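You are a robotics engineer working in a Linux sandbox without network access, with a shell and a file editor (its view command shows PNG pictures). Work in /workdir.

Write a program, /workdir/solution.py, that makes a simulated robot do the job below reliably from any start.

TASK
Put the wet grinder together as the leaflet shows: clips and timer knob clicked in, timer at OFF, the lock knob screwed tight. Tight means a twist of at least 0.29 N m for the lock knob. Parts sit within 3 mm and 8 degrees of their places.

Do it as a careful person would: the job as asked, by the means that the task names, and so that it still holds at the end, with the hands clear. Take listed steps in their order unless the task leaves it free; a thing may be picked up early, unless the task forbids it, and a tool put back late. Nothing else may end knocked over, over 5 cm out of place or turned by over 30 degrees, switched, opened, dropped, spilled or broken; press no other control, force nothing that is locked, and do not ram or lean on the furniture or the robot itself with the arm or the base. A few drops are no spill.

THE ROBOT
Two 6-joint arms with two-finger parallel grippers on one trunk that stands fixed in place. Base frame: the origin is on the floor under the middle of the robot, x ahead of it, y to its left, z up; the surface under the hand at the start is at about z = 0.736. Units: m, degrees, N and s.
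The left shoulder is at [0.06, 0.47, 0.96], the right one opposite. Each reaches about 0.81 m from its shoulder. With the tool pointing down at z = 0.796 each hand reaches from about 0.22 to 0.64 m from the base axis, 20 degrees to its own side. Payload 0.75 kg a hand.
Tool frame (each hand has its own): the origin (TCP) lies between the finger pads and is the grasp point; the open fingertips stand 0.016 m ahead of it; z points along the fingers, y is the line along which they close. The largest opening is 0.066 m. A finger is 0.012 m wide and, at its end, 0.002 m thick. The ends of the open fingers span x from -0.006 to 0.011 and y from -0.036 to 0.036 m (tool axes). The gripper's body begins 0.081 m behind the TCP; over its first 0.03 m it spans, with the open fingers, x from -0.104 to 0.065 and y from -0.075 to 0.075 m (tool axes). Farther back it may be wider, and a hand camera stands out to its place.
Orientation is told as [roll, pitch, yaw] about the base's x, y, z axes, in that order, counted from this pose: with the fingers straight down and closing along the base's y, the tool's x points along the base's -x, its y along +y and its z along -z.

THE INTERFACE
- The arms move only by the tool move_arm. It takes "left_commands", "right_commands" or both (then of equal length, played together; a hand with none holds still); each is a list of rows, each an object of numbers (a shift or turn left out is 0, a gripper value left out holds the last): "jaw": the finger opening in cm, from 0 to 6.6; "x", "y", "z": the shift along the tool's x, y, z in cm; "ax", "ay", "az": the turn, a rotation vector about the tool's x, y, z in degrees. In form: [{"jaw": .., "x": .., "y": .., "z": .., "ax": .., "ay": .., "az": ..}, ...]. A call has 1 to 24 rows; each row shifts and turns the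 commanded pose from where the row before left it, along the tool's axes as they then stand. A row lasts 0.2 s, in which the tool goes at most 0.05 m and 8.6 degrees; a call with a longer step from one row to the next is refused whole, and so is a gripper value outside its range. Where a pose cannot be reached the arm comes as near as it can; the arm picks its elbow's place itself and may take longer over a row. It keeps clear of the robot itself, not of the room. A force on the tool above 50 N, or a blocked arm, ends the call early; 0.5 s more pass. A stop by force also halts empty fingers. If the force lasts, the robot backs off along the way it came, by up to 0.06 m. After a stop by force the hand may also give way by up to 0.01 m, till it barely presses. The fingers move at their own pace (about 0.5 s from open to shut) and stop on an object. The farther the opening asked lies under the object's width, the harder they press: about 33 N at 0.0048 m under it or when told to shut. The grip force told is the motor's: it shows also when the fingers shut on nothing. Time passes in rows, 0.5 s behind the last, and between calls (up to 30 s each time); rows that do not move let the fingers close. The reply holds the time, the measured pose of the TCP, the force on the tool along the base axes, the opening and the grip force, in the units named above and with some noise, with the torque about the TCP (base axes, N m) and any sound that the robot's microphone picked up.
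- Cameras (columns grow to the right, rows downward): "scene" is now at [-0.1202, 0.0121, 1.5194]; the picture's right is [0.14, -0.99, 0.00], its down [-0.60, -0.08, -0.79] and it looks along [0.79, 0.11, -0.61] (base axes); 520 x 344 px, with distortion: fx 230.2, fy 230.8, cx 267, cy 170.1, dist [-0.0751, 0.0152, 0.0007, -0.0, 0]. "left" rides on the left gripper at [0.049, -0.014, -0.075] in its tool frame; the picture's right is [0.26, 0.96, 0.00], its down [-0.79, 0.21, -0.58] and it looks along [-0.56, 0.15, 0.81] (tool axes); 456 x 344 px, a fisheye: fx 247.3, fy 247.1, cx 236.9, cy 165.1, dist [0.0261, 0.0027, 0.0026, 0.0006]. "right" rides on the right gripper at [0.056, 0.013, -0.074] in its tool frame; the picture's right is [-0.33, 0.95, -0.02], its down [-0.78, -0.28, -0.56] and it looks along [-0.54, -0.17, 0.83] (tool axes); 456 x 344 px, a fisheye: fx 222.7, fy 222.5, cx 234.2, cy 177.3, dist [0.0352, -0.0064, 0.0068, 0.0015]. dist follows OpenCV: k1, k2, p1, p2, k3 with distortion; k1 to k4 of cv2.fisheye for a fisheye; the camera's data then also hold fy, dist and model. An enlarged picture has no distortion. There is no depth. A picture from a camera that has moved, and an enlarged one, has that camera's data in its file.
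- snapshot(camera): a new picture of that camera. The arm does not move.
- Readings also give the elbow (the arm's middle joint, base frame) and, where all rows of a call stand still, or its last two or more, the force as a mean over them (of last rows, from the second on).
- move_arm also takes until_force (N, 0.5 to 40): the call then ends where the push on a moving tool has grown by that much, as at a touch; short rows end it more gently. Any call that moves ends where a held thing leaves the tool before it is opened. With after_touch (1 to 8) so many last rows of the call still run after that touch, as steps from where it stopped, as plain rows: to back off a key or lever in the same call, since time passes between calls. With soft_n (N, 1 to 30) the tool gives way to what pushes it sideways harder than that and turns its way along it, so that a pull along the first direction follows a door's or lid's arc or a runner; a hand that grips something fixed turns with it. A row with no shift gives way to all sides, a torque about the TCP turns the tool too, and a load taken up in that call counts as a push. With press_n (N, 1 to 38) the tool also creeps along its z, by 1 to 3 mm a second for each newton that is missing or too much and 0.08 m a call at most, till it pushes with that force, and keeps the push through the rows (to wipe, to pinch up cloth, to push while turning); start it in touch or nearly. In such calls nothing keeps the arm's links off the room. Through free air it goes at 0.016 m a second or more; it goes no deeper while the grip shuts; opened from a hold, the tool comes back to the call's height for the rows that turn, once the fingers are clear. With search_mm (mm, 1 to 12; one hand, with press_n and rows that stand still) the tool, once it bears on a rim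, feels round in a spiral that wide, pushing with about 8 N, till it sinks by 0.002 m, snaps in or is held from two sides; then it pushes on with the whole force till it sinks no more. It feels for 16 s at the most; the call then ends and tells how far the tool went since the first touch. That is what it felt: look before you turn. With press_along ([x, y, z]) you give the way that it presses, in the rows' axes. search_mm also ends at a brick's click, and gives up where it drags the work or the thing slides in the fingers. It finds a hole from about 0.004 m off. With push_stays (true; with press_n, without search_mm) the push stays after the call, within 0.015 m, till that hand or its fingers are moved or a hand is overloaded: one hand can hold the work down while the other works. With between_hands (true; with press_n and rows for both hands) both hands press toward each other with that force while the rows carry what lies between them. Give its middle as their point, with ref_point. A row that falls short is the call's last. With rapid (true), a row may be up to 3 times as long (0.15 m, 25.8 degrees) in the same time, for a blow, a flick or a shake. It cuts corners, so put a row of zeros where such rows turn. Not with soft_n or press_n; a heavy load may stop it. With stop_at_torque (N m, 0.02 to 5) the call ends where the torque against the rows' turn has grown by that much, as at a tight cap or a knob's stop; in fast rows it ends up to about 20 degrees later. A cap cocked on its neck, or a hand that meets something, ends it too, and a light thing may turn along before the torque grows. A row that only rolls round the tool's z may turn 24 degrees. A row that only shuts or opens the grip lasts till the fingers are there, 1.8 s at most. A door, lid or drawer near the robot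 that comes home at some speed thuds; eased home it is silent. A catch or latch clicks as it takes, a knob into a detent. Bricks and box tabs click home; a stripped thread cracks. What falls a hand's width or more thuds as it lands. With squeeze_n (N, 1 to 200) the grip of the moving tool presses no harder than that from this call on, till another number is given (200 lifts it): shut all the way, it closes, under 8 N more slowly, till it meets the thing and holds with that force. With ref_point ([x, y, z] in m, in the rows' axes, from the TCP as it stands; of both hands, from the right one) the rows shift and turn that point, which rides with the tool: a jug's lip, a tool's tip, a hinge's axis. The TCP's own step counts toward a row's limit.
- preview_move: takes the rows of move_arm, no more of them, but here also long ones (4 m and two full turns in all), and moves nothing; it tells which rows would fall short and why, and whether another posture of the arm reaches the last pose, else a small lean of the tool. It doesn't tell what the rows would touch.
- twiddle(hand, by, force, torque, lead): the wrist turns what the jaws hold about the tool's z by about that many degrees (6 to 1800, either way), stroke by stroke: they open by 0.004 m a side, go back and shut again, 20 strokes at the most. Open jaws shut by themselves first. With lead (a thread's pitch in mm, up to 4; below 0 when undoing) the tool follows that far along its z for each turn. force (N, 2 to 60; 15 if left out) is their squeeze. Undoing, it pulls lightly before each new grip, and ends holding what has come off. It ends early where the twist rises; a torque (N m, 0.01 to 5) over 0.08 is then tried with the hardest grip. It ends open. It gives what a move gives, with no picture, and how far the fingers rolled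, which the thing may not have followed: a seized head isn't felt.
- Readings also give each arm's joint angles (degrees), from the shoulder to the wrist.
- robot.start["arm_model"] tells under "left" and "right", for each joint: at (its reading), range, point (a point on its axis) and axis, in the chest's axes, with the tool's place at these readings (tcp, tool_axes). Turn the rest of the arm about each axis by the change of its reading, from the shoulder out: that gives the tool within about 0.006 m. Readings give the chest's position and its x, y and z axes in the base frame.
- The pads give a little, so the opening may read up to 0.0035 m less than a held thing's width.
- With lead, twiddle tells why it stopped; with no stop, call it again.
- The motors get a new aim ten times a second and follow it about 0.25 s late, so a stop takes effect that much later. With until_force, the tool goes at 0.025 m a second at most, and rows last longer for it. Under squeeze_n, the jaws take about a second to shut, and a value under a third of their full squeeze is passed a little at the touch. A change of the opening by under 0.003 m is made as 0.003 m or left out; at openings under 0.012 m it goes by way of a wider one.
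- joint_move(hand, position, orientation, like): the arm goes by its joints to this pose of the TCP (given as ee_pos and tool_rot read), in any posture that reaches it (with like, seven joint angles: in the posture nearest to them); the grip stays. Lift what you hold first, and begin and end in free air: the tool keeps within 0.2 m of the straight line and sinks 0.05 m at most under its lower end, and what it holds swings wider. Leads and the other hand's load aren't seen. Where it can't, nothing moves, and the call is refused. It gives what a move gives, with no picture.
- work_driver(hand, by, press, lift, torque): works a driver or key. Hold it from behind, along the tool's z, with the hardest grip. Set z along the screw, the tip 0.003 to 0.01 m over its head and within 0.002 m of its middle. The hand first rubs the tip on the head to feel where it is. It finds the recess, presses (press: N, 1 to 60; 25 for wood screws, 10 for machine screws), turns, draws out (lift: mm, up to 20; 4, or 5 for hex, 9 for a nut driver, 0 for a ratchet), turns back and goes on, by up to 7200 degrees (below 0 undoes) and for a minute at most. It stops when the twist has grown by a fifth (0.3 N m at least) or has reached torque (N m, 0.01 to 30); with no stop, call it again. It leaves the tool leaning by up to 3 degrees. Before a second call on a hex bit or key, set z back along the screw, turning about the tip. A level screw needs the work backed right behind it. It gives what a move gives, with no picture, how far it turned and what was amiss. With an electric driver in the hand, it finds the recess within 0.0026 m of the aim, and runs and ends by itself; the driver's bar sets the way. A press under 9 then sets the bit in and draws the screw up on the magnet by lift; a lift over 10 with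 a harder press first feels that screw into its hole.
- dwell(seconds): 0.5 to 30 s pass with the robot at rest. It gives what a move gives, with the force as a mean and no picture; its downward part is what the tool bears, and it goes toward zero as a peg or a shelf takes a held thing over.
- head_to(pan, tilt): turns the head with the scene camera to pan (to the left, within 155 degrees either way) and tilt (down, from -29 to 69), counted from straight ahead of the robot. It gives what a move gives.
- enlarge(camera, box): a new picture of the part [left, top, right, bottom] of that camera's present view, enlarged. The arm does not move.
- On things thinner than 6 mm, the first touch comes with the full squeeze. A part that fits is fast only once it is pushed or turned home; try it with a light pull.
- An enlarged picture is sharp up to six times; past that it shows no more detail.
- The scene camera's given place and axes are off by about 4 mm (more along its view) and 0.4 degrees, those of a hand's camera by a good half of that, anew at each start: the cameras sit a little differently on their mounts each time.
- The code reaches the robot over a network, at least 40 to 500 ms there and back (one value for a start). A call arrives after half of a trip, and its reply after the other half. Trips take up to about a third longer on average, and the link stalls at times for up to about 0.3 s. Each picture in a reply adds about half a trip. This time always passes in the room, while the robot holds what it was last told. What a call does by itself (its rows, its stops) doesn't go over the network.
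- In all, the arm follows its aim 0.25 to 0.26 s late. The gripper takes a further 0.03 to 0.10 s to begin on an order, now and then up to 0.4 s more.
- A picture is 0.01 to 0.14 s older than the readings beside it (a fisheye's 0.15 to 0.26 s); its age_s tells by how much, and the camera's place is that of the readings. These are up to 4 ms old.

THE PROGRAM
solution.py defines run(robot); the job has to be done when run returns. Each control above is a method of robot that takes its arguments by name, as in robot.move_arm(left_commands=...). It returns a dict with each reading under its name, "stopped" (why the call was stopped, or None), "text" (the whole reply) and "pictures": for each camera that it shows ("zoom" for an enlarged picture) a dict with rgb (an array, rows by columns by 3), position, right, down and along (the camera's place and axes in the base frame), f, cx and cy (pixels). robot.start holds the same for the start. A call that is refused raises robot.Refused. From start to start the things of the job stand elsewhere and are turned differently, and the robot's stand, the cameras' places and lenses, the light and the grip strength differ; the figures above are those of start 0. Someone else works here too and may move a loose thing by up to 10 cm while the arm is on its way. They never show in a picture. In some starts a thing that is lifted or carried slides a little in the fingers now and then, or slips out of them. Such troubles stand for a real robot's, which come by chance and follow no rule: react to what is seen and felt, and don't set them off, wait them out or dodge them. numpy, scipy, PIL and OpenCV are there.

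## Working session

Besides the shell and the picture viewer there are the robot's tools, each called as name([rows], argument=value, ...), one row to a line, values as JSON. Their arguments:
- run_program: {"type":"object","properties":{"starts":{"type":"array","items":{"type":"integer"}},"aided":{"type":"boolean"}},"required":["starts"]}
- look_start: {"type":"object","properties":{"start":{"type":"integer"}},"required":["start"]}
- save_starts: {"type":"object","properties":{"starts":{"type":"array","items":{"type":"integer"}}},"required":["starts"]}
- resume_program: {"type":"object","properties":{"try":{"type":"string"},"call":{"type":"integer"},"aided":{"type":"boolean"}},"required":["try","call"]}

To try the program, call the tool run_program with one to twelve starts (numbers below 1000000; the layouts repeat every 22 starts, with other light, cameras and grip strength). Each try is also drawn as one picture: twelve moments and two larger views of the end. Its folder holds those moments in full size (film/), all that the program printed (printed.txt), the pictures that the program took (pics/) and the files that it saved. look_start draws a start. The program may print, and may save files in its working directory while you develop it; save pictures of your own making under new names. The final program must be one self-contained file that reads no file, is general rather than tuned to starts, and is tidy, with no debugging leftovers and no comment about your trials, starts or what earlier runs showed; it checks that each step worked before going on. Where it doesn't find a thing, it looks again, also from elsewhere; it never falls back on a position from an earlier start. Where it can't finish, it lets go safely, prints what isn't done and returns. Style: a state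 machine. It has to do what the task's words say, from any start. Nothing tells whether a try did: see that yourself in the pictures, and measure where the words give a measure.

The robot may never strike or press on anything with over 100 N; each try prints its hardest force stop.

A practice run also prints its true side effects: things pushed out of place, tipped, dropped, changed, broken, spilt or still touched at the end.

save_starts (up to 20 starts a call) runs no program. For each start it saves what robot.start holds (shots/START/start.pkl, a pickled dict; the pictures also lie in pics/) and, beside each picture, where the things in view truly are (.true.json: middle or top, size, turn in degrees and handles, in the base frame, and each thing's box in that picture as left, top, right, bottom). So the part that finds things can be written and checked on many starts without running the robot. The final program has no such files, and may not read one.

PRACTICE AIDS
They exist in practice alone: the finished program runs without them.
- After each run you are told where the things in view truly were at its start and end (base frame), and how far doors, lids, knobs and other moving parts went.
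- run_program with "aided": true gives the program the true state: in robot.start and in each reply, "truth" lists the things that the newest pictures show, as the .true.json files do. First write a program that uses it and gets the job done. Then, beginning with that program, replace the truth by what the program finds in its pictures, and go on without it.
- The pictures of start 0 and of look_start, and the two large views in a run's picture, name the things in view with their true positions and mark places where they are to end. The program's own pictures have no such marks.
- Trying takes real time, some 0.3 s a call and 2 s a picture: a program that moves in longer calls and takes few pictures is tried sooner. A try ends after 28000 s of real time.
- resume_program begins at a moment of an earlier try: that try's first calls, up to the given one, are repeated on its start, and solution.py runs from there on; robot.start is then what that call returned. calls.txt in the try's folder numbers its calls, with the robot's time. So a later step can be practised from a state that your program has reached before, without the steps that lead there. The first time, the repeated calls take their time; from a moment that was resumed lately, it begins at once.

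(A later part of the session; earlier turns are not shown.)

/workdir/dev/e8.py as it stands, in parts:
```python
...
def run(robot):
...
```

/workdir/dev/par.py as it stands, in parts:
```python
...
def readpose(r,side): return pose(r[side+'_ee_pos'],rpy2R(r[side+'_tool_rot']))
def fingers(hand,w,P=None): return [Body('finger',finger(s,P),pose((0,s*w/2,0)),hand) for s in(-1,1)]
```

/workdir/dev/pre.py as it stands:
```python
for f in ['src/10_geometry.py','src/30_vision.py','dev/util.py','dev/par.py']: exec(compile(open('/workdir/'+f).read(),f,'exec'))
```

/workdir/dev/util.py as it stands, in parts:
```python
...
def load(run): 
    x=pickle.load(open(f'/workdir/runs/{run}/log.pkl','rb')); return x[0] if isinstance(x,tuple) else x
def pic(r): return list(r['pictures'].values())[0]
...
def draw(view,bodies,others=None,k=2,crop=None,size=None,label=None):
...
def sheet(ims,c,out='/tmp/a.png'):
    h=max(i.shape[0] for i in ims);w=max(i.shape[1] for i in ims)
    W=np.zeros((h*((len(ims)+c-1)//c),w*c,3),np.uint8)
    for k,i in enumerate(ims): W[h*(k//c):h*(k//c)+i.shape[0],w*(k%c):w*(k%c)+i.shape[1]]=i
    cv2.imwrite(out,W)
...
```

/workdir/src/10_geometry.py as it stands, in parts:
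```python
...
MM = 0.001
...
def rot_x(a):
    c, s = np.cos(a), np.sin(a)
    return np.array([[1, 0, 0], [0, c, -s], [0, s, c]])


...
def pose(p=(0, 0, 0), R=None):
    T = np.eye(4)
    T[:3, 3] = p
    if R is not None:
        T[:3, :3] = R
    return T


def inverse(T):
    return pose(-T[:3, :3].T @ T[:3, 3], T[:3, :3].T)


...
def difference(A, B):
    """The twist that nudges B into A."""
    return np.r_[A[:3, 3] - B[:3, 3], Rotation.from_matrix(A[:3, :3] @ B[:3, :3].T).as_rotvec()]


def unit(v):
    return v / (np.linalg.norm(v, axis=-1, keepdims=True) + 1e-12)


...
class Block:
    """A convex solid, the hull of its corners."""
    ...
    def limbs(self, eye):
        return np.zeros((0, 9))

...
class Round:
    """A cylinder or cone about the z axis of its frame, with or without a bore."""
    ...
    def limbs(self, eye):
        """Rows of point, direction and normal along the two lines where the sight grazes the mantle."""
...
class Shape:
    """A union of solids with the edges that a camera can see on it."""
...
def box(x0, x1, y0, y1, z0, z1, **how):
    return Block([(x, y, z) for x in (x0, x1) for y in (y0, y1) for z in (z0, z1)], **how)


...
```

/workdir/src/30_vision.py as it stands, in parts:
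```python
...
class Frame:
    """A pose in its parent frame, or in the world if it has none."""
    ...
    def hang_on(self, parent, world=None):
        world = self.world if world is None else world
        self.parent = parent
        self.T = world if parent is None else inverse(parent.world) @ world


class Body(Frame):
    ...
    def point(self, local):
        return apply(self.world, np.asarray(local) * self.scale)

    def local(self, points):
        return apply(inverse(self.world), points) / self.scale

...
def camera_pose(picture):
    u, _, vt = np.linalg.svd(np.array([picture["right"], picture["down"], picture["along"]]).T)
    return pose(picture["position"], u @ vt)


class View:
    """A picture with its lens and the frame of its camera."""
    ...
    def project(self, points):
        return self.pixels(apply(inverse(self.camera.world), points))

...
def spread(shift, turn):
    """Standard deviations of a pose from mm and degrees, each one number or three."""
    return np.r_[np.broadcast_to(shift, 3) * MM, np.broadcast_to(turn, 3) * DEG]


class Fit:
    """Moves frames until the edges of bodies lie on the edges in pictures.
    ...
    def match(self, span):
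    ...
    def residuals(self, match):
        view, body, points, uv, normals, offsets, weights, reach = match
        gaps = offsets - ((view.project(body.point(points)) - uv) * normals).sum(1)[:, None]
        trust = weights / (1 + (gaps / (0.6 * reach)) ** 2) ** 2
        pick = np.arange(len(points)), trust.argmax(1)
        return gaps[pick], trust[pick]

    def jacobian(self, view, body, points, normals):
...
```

View /tmp/a.png

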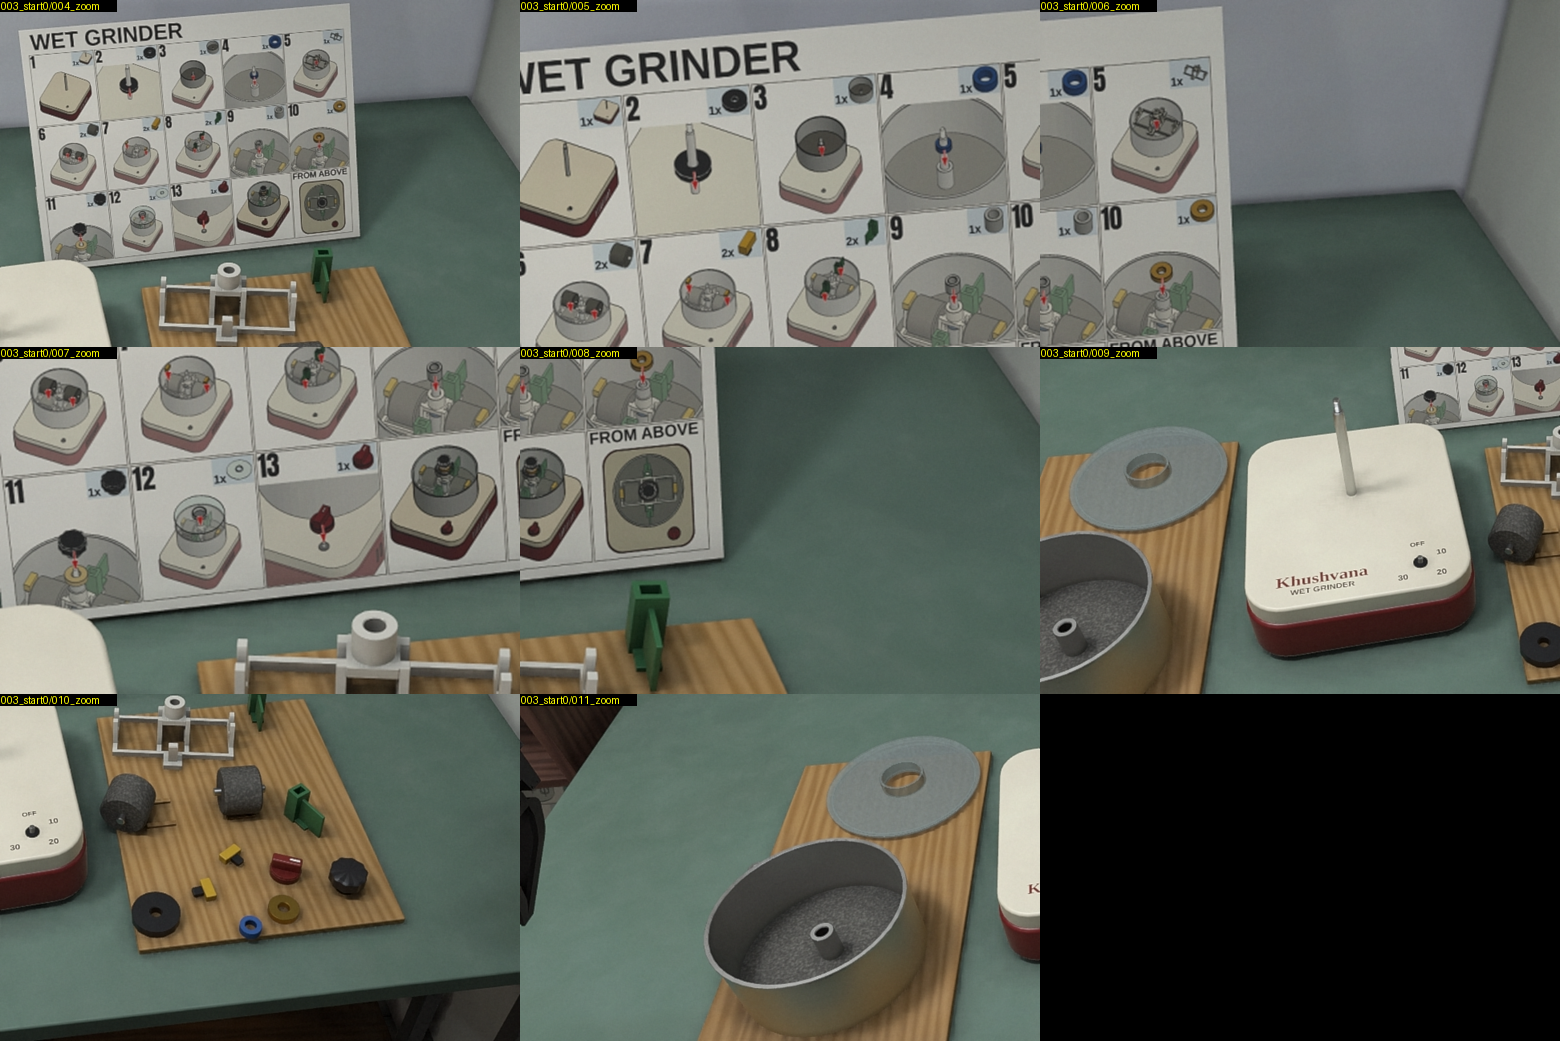

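View /tmp/b.png

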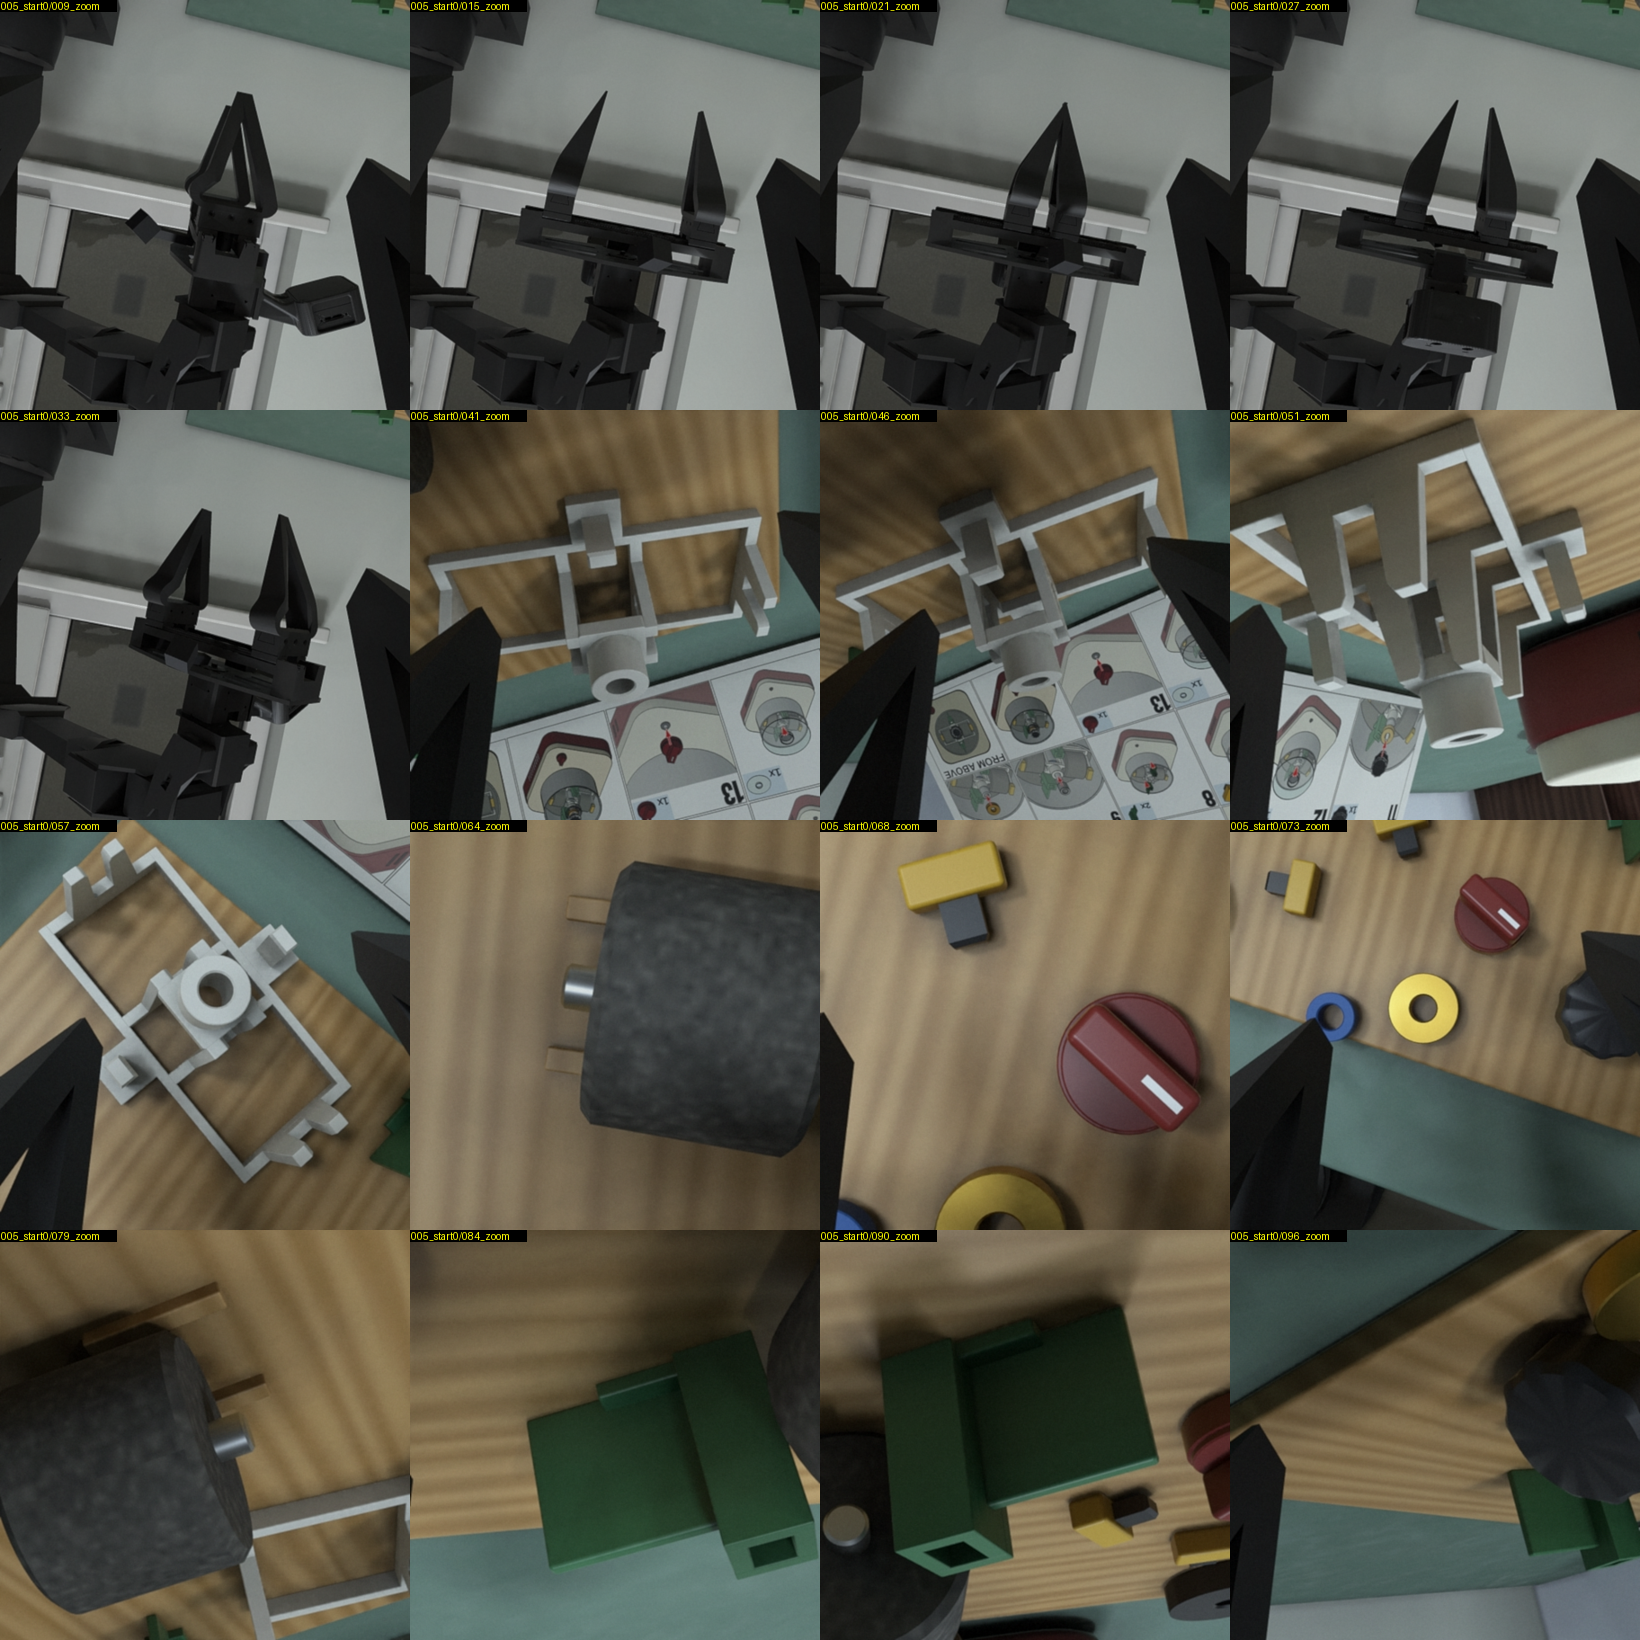

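```bash
cd /workdir && cat dev/dims.py && cat > /tmp/t1.py <<'E'
exec(open('/workdir/dev/pre.py').read())
L=load('011_start6')
print([(r['cam'],r['tag']) for r in L if r['tag'] not in('cal',)])
ims=[]
for r in L:
    if r['tag']=='jaw':
        side=r['cam'];H=Frame(readpose(r['read'],side));C=Frame();C.hang_on(H,camera_pose(pic(r)))
        w=r['read'][side+'_gripper_width'];print(side,w,C.T[:3,3]*1000, pic(r).keys())
        v=View(pic(r),C);F=fingers(H,w)
        v.rgb=255*(v.rgb/255)**.55
        ims.append(draw(v,F,k=1))
sheet(ims,4)
E
python /tmp/t1.py
```

```text
exec(open('/workdir/dev/pre.py').read())
from scipy.spatial import cKDTree
FIXED=dict(base=['tip','x1','x0'],coupling=['r'],collar=['r'],washer=['r'],sleeve=['r'],drum=['h'],cover=['r','h'],stone=['r'],wiper=['h'],clip=['l','h'],lock=['h'],timer=['h'],cradle=['L','ty','h'])
def collect(runs,names):
    shapes={n:build(n) for n in PAR};out={n:[] for n in names}
    for run in runs:
        L=load(run);sc=[r for r in L if r['cam']=='scene'];base=[t for r in L for t in r['truth'] if 'base' in t['name']][:1]
        for i,r in enumerate(L):
            if r['box'] is None or r['tag']=='grip': continue
            v=mkview(r);B=from_truth(r['truth']+([] if any('base' in t['name'] for t in r['truth']) else base),[v],shapes)
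            for b in B:
                if b.name=='base': R=rot_z(wrap(yaw_of(b.T),np.pi/2));b.T=pose(b.middle-R@b.shape.middle*b.scale,R)
            O=[v.outline(b,B) for b in B];uv=np.vstack([o[1] for o in O]);nn=np.vstack([o[2] for o in O])
            if len(uv)<10: continue
            best=None;T0=v.camera.T
            for roll in (np.arange(-6,7,2) if r['cam']!='scene' else [0]):
                v.camera.T=T0@pose(R=rot_z(roll*DEG));O=[v.outline(b,B) for b in B];uv=np.vstack([o[1] for o in O]);nn=np.vstack([o[2] for o in O])
                s,q=v.best_shift(uv,nn,int(v.focus[0]*(.12 if r['cam']!='scene' else .02)),3)
                if best is None or q>best[0]: best=(q,v.camera.T@pose(R=rot_y(-s[0]/v.focus[0])@rot_x(s[1]/v.focus[0])))
            for b in B:
                if b.name not in names: continue
                w=View(pic(r),Frame(best[1]));_,uv,nn=w.outline(b,B)
                if len(uv)<40 or w.pixel_size(b.middle)>(.0012 if b.name in('base','drum','cover') else .0008): continue
                s,q=w.best_shift(uv,nn,25,2);w.camera.T=w.camera.T@pose(R=rot_y(-s[0]/v.focus[0])@rot_x(s[1]/v.focus[0]))
                c=Body(b.name,b.shape,b.T,scale=b.scale);w.screens=[o for o in B if o is not b]
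                w.sp=spread(6,.5) if r['cam']=='scene' else spread(8,3);c.T0=c.T
                Fit([(w,c)],{c:w.sp}).run(4,3,2,1.5,1)
                if w.score(c)[0]>.3: w.label=run[:3]+'/%d'%i;out[b.name].append((w,c))
    return out
def tune(name,obs,spans=(3,2,1.5,1,1,.7,.7)):
    P=PAR[name];keys=list(P)
    for span in spans:
        sh=build(name,P);alt=[build(name,{**P,k:P[k]+.1}) for k in keys]
        A=np.diag([1e4 if k in FIXED[name] else 1/1.5**2 for k in keys]);b=np.zeros(len(keys))
        for v,c in obs:
            c.shape=sh;f=Fit([(v,c)],{c:v.sp});f.expected=[c.T0];f.run(span);m=f.match(span*MM)
            if not m: continue
            m=m[0];pts,uv,nn=m[2:5];g,w=f.residuals(m);w=w/np.hypot(.5,.1*MM/v.pixel_size(c.middle))**2/10
            Jp=f.jacobian(v,c,pts,nn)[:,:6];eye=c.local(v.camera.at)
            def rows(s):
                x=np.vstack([s.lines[:,:6]]+[q.limbs(eye)[:,:6] for q in s.solids]);return x[:,:3],x[:,3:]
            p0,d0=rows(sh);d=d0[cKDTree(p0).query(pts)[1]];Jd=[]
            for s in alt:
                p1,d1=rows(s);dist,j=cKDTree(np.c_[p1,abs(d1)*.003]).query(np.c_[pts,abs(d)*.003]);e=p1[j]-pts
                dm=unit(d+d1[j]*np.sign((d*d1[j]).sum(1))[:,None]);e-=dm*(e*dm).sum(1)[:,None];e[np.linalg.norm(e,axis=1)>.00025]=0
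                Jd.append(((v.project(c.point(pts+e))-uv)*nn).sum(1)/.1)
            Jd=np.array(Jd).T;Hpp=np.linalg.inv(Jp.T@(Jp*w[:,None])+np.diag(1/v.sp**2));Hdp=Jd.T@(Jp*w[:,None])
            A+=Jd.T@(Jd*w[:,None])-Hdp@Hpp@Hdp.T;b+=Jd.T@(g*w)-Hdp@Hpp@(Jp.T@(g*w)-difference(c.T,c.T0)/v.sp**2)
        dx=np.linalg.solve(A,b)
        for k,x in zip(keys,dx): P[k]=round(float(P[k]+np.clip(x,-2,2)),2)
    sd=np.sqrt(np.diag(np.linalg.inv(A)))
    print(name,len(obs),' '.join('%s=%.1f%s'%(k,P[k],'?' if s>.5 else '') for k,s in zip(keys,sd)))
    sh=build(name,P)
    for v,c in obs: c.shape=sh
if __name__=='__main__':
    names=sys.argv[1].split(',');runs=sys.argv[2:] or ['004_start0','005_start0','010_start11','010_start7','010_start9']
    O=collect(runs,names);ims=[]
    for n in names:
        tune(n,O[n]);O[n].sort(key=lambda o:-len(o[0].outline(o[1])[0]))
        ims+=[draw(v,[c],crop=12,size=380,label='%s %.2f'%(v.label,v.score(c)[0])) for v,c in O[n][:max(1,12//len(names))]]
    json.dump(PAR,open('/workdir/dev/par.json','w'));sheet(ims,4)
[('scene', 'scene'), ('scene', 'base'), ('scene', 'far'), ('scene', 'near'), ('scene', 'left'), ('right', 'zoom'), ('right', 'zoom'), ('right', 'zoom'), ('right', 'zoom'), ('right', 'zoom'), ('right', 'zoom'), ('right', 'zoom'), ('right', 'zoom'), ('right', 'zoom'), ('right', 'zoom'), ('right', 'zoom'), ('right', 'zoom'), ('right', 'zoom'), ('right', 'zoom'), ('right', 'zoom'), ('right', 'zoom'), ('right', 'jaw'), ('right', 'jaw'), ('right', 'jaw'), ('right', 'jaw'), ('left', 'jaw'), ('left', 'jaw'), ('left', 'jaw'), ('left', 'jaw')]
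right 0.04 [ 48.554  18.592 -69.148] dict_keys(['position', 'right', 'down', 'along', 'f', 'cx', 'cy', 'fy', 'dist', 'model', 'age_s', 'rgb'])
right 0.02 [ 48.652  18.692 -69.046] dict_keys(['position', 'right', 'down', 'along', 'f', 'cx', 'cy', 'fy', 'dist', 'model', 'age_s', 'rgb'])
right 0.006 [ 48.563  18.488 -69.163] dict_keys(['position', 'right', 'down', 'along', 'f', 'cx', 'cy', 'fy', 'dist', 'model', 'age_s', 'rgb'])
right 0.066 [ 48.563  18.488 -69.163] dict_keys(['position', 'right', 'down', 'along', 'f', 'cx', 'cy', 'fy', 'dist', 'model', 'age_s', 'rgb'])
left 0.04 [ 51.906  -9.476 -69.891] dict_keys(['position', 'right', 'down', 'along', 'f', 'cx', 'cy', 'fy', 'dist', 'model', 'age_s', 'rgb'])
left 0.02 [ 51.895  -9.476 -69.734] dict_keys(['position', 'right', 'down', 'along', 'f', 'cx', 'cy', 'fy', 'dist', 'model', 'age_s', 'rgb'])
left 0.006 [ 51.895  -9.476 -69.734] dict_keys(['position', 'right', 'down', 'along', 'f', 'cx', 'cy', 'fy', 'dist', 'model', 'age_s', 'rgb'])
left 0.066 [ 51.895  -9.476 -69.734] dict_keys(['position', 'right', 'down', 'along', 'f', 'cx', 'cy', 'fy', 'dist', 'model', 'age_s', 'rgb'])
```

View /tmp/a.png

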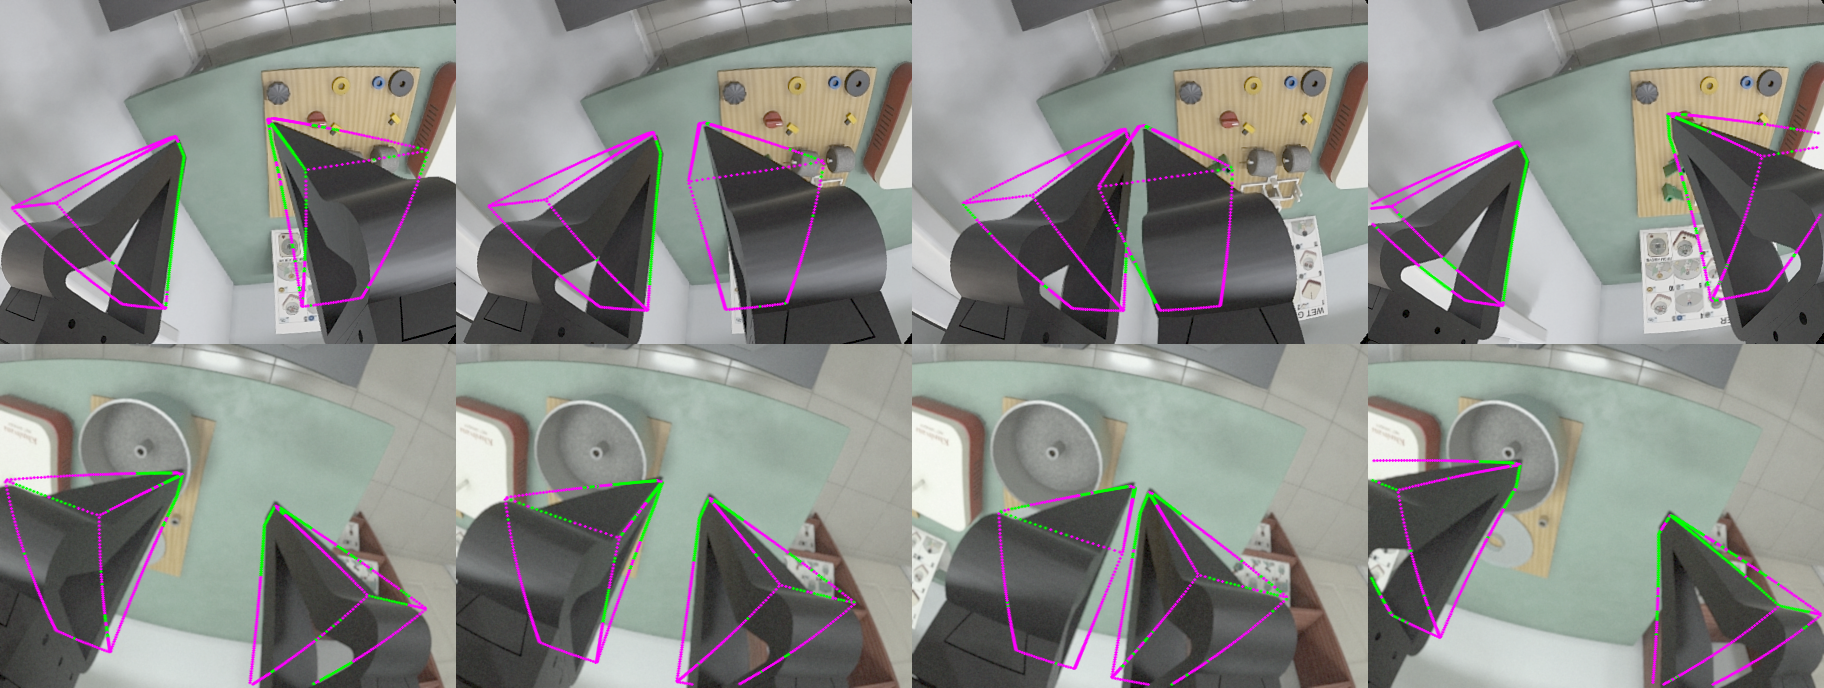

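```bash
cd /workdir && cat > dev/fing.py <<'E'
exec(open('/workdir/dev/pre.py').read())
from scipy.optimize import least_squares
from scipy.spatial import cKDTree
G=[]
L=load('011_start6')
for side in('left','right'):
    g=[];H=Frame();C=None
    for r in L:
        if r['tag']=='jaw' and r['cam']==side:
            if C is None: C=Frame(inverse(readpose(r['read'],side))@camera_pose(pic(r)),H)
            g.append((View(pic(r),C),r['read'][side+'_gripper_width']))
    G.append((H,C,g))
for k in range(12):
    s=pickle.load(open(f'shots/{k}/start.pkl','rb'))
    for side in('left','right'):
        H=Frame();p=s['pictures'][side];C=Frame(inverse(readpose(s,side))@camera_pose(p),H)
        G.append((H,C,[(View(p,C),s[side+'_gripper_width'])]))
for H,C,g in G: C.T0=C.T
P=dict(tz=16,tp=5.5,tm=-5.5,ti=0,to=2,bp=20,bm=-26,bi=3,bo=21,bip=6,cx=14,cz=-56,cr=15,c0=7,c1=25)
def fing(s,P):
    d=type('d',(),P)
    w=Block([(x,s*y,z) for x,y,z in[(d.tp,d.ti,d.tz),(d.tm,d.ti,d.tz),(d.tp,d.to,d.tz),(d.tm,d.to,d.tz),(d.bp,d.bip,-45),(d.bm,d.bi,-45),(d.bp,d.bo,-45),(d.bm,d.bo,-45)]])
    return Shape([w,Round(d.c0,d.c1,d.cr,at=(d.cx,0,d.cz),axes=rot_x(-s*np.pi/2)),box(d.bm-1,d.cx,s*(d.bi-.5),s*(d.c1-.1),-78,-44,drawn=False)])
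keys=list(P)
for span in(3,3,2,2,1.5,1,1,.7):
    sh={s:fing(s,P) for s in(-1,1)};alt={s:[fing(s,{**P,k:P[k]+.1}) for k in keys] for s in(-1,1)}
    A=np.diag([1/2.**2 for k in keys]);b=np.zeros(len(keys))
    for H,C,g in G:
        pairs=[]
        for v,w in g:
            F=[Body('finger',sh[s],pose((0,s*w/2,0)),H) for s in(-1,1)];F[0].s=-1;F[1].s=1;v.screens=F;pairs+=[(v,f) for f in F]
        sp=spread(2.3,.23);f=Fit(pairs,{C:sp});f.expected=[C.T0];f.run(span)
        JP=[];JD=[];W=[];GG=[]
        for m in f.match(span*MM):
            v,c,pts,uv,nn=m[:5];gg,w=f.residuals(m);w=w/.5**2/20
            Jp=f.jacobian(v,c,pts,nn)[:,:6];eye=c.local(v.camera.at)
            def rows(s):
                x=np.vstack([s.lines[:,:6]]+[q.limbs(eye)[:,:6] for q in s.solids]);return x[:,:3],x[:,3:]
            p0,d0=rows(c.shape);d=d0[cKDTree(p0).query(pts)[1]];Jd=[]
            for s in alt[c.s]:
                p1,d1=rows(s);dist,j=cKDTree(np.c_[p1,abs(d1)*.003]).query(np.c_[pts,abs(d)*.003]);e=p1[j]-pts
                dm=unit(d+d1[j]*np.sign((d*d1[j]).sum(1))[:,None]);e-=dm*(e*dm).sum(1)[:,None];e[np.linalg.norm(e,axis=1)>.00025]=0
                Jd.append(((v.project(c.point(pts+e))-uv)*nn).sum(1)/.1)
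            JP.append(Jp);JD.append(np.array(Jd).T);W.append(w);GG.append(gg)
        Jp=np.vstack(JP);Jd=np.vstack(JD);w=np.concatenate(W);gg=np.concatenate(GG)
        Hpp=np.linalg.inv(Jp.T@(Jp*w[:,None])+np.diag(1/sp**2));Hdp=Jd.T@(Jp*w[:,None])
        A+=Jd.T@(Jd*w[:,None])-Hdp@Hpp@Hdp.T;b+=Jd.T@(gg*w)-Hdp@Hpp@(Jp.T@(gg*w)-difference(C.T,C.T0)/sp**2)
    dx=np.linalg.solve(A,b)
    for k,x in zip(keys,dx): P[k]=round(float(P[k]+np.clip(x,-2,2)),2)
    print(P)
E=np.array([difference(C.T,C.T0)/spread(1,1) for H,C,g in G]);print(E.round(1));print(E.mean(0),E.std(0))
ims=[]
for H,C,g in G[:10]:
    for v,w in g:
        v.rgb=255*(v.rgb/255)**.55;ims.append(draw(v,v.screens,k=.9))
sheet(ims,4)
E
time python dev/fing.py
```

```text
{'tz': 18.0, 'tp': 6.39, 'tm': -4.23, 'ti': 0.62, 'to': 1.08, 'bp': 21.21, 'bm': -25.28, 'bi': 4.94, 'bo': 23.0, 'bip': 5.61, 'cx': 15.4, 'cz': -56.42, 'cr': 15.86, 'c0': 6.75, 'c1': 24.24}
{'tz': 19.33, 'tp': 7.3, 'tm': -3.44, 'ti': 0.51, 'to': -0.28, 'bp': 21.17, 'bm': -25.82, 'bi': 6.37, 'bo': 25.0, 'bip': 5.57, 'cx': 16.24, 'cz': -57.73, 'cr': 16.79, 'c0': 6.6, 'c1': 24.38}
{'tz': 19.79, 'tp': 7.21, 'tm': -3.07, 'ti': 0.46, 'to': 0.31, 'bp': 20.7, 'bm': -25.62, 'bi': 6.39, 'bo': 27.0, 'bip': 5.68, 'cx': 16.47, 'cz': -58.5, 'cr': 17.58, 'c0': 6.53, 'c1': 24.44}
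{'tz': 19.51, 'tp': 7.22, 'tm': -3.03, 'ti': 0.55, 'to': 0.34, 'bp': 20.24, 'bm': -25.32, 'bi': 6.3, 'bo': 28.33, 'bip': 5.76, 'cx': 15.97, 'cz': -59.01, 'cr': 18.25, 'c0': 6.53, 'c1': 24.58}
{'tz': 18.67, 'tp': 7.23, 'tm': -2.89, 'ti': 0.76, 'to': 0.26, 'bp': 19.81, 'bm': -25.28, 'bi': 6.32, 'bo': 28.93, 'bip': 6.07, 'cx': 15.66, 'cz': -59.54, 'cr': 18.47, 'c0': 6.64, 'c1': 24.78}
{'tz': 18.22, 'tp': 7.15, 'tm': -2.86, 'ti': 1.05, 'to': 0.25, 'bp': 19.59, 'bm': -25.19, 'bi': 6.32, 'bo': 29.18, 'bip': 6.31, 'cx': 15.22, 'cz': -60.03, 'cr': 18.82, 'c0': 6.8, 'c1': 25.06}
{'tz': 17.91, 'tp': 7.14, 'tm': -2.81, 'ti': 1.17, 'to': 0.22, 'bp': 19.42, 'bm': -25.19, 'bi': 6.33, 'bo': 29.44, 'bip': 6.5, 'cx': 14.72, 'cz': -60.59, 'cr': 19.34, 'c0': 6.9, 'c1': 25.24}
{'tz': 17.74, 'tp': 7.1, 'tm': -2.77, 'ti': 1.3, 'to': 0.19, 'bp': 19.33, 'bm': -25.18, 'bi': 6.34, 'bo': 29.62, 'bip': 6.64, 'cx': 14.36, 'cz': -60.92, 'cr': 19.69, 'c0': 6.97, 'c1': 25.43}
[[ 1.2 -0.1 -1.2 -0.1 -0.1 -0.2]
 [ 3.1 -1.9  1.7 -0.4  0.2 -0.2]
 [ 1.2  1.1  2.1  0.  -0.2 -0.1]
 [-1.7  0.5  1.1 -0.2 -0.   0.1]
 [-0.6  1.3  1.7 -0.1  0.1 -0. ]
 [ 1.5  2.  -2.1 -0.2  0.3  0.1]
 [ 2.3  0.4 -3.8 -0.   0.1  0.2]
 [-1.3 -0.2  3.3 -0.1  0.1  0. ]
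 [-3.1 -1.1 -0.1  0.  -0.3  0.2]
 [ 0.1 -1.2 -1.6 -0.   0.2 -0. ]
 [-1.1  0.7  1.2  0.  -0.  -0. ]
 [-0.8 -0.8  1.3  0.6 -0.7 -0.7]
 [ 0.6  1.6  2.3 -0.  -0.3  0.1]
 [ 3.   0.5 -0.9  0.  -0.4 -0. ]
 [ 1.2 -0.4 -1.2 -0.   0.1 -0.2]
 [ 3.1 -0.8  1.7 -0.2  0.1  0. ]
 [-1.7  3.5  0.8 -0.1  0.   0.1]
 [ 1.   1.1  1.2 -0.1  0.   0.1]
 [ 0.4 -0.2  2.4  0.   0.2  0.2]
 [-0.6  1.2  0.7 -0.1  0.2  0.2]
 [-3.5 -0.3  1.6  0.   0.  -0.1]
 [ 3.4  1.9 -2.9  0.1  0.1 -0. ]
 [-1.7  2.   0.8  0.1  0.1 -0.1]
 [-1.8  0.3 -2.2  0.1 -0.2 -0. ]
 [-1.9  2.7  3.  -0.2  0.1  0. ]
 [-1.3 -1.2 -2.3 -0.1  0.1 -0.1]]
[ 0.037  0.485  0.333 -0.035 -0.01  -0.016] [1.939 1.295 1.906 0.16  0.213 0.186]
real	0m11.573s
user	0m11.490s
sys	0m0.264s
```

View /tmp/a.png

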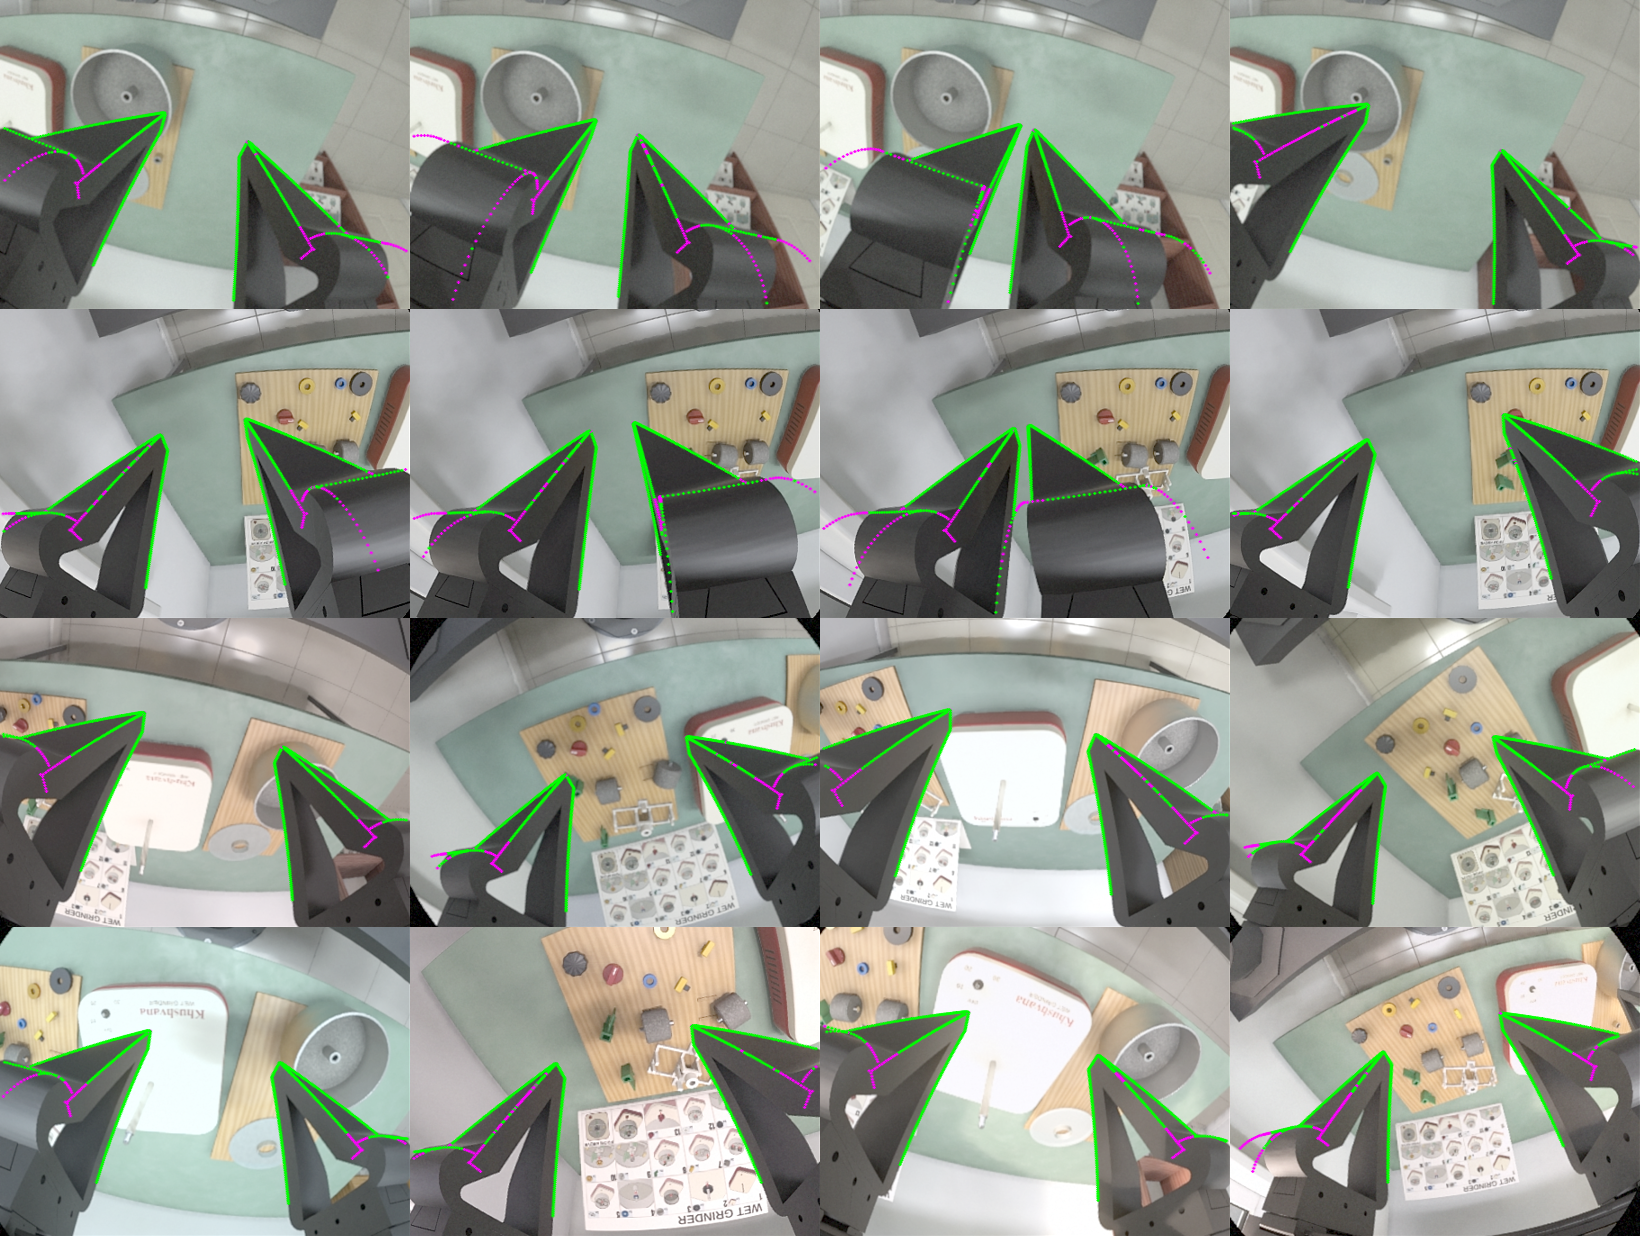

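```bash
cd /workdir && sed -i 's/^P=dict(tz.*/P=dict(tz=17,tp=7,tm=-3,ti=0.3,to=1.3,bp=19.3,bm=-25,bi=6.3,bo=26,bpo=22,bip=6.6,cx=14.4,cz=-61,cr=19.7,c0=7,c1=25.4)/; s/(d.bp,d.bo,-45)/(d.bpo,d.bo,-45)/; s/for span in(3,3,2,2,1.5,1,1,.7)/for span in(3,2,1.5,1,1,1,1,.7,.7,.7,.7,.7,.7,.5,.5)/' dev/fing.py && python dev/fing.py | grep -v '^ *\[\[\? *-\?[0-9]\.[0-9 ] ' | tail -4; grep -n " w " runs/00[789]*/printed.txt | awk '{print $1,$(NF-1),$NF}' | awk '$3>5' | head -5
```

```text
{'tz': 17.07, 'tp': 7.28, 'tm': -2.56, 'ti': 0.17, 'to': 1.33, 'bp': 19.23, 'bm': -24.79, 'bi': 6.27, 'bo': 29.23, 'bpo': 19.45, 'bip': 6.75, 'cx': 12.92, 'cz': -62.75, 'cr': 22.38, 'c0': 6.21, 'c1': 24.73}
{'tz': 17.1, 'tp': 7.25, 'tm': -2.58, 'ti': 0.18, 'to': 1.37, 'bp': 19.22, 'bm': -24.78, 'bi': 6.27, 'bo': 29.22, 'bpo': 19.46, 'bip': 6.77, 'cx': 12.89, 'cz': -62.74, 'cr': 22.4, 'c0': 6.24, 'c1': 24.73}
{'tz': 17.11, 'tp': 7.24, 'tm': -2.58, 'ti': 0.18, 'to': 1.38, 'bp': 19.21, 'bm': -24.79, 'bi': 6.27, 'bo': 29.22, 'bpo': 19.45, 'bip': 6.79, 'cx': 12.87, 'cz': -62.72, 'cr': 22.4, 'c0': 6.26, 'c1': 24.74}
[ 0.005  0.309 -0.004 -0.041 -0.001 -0.012] [1.966 1.365 1.957 0.109 0.127 0.196]
```

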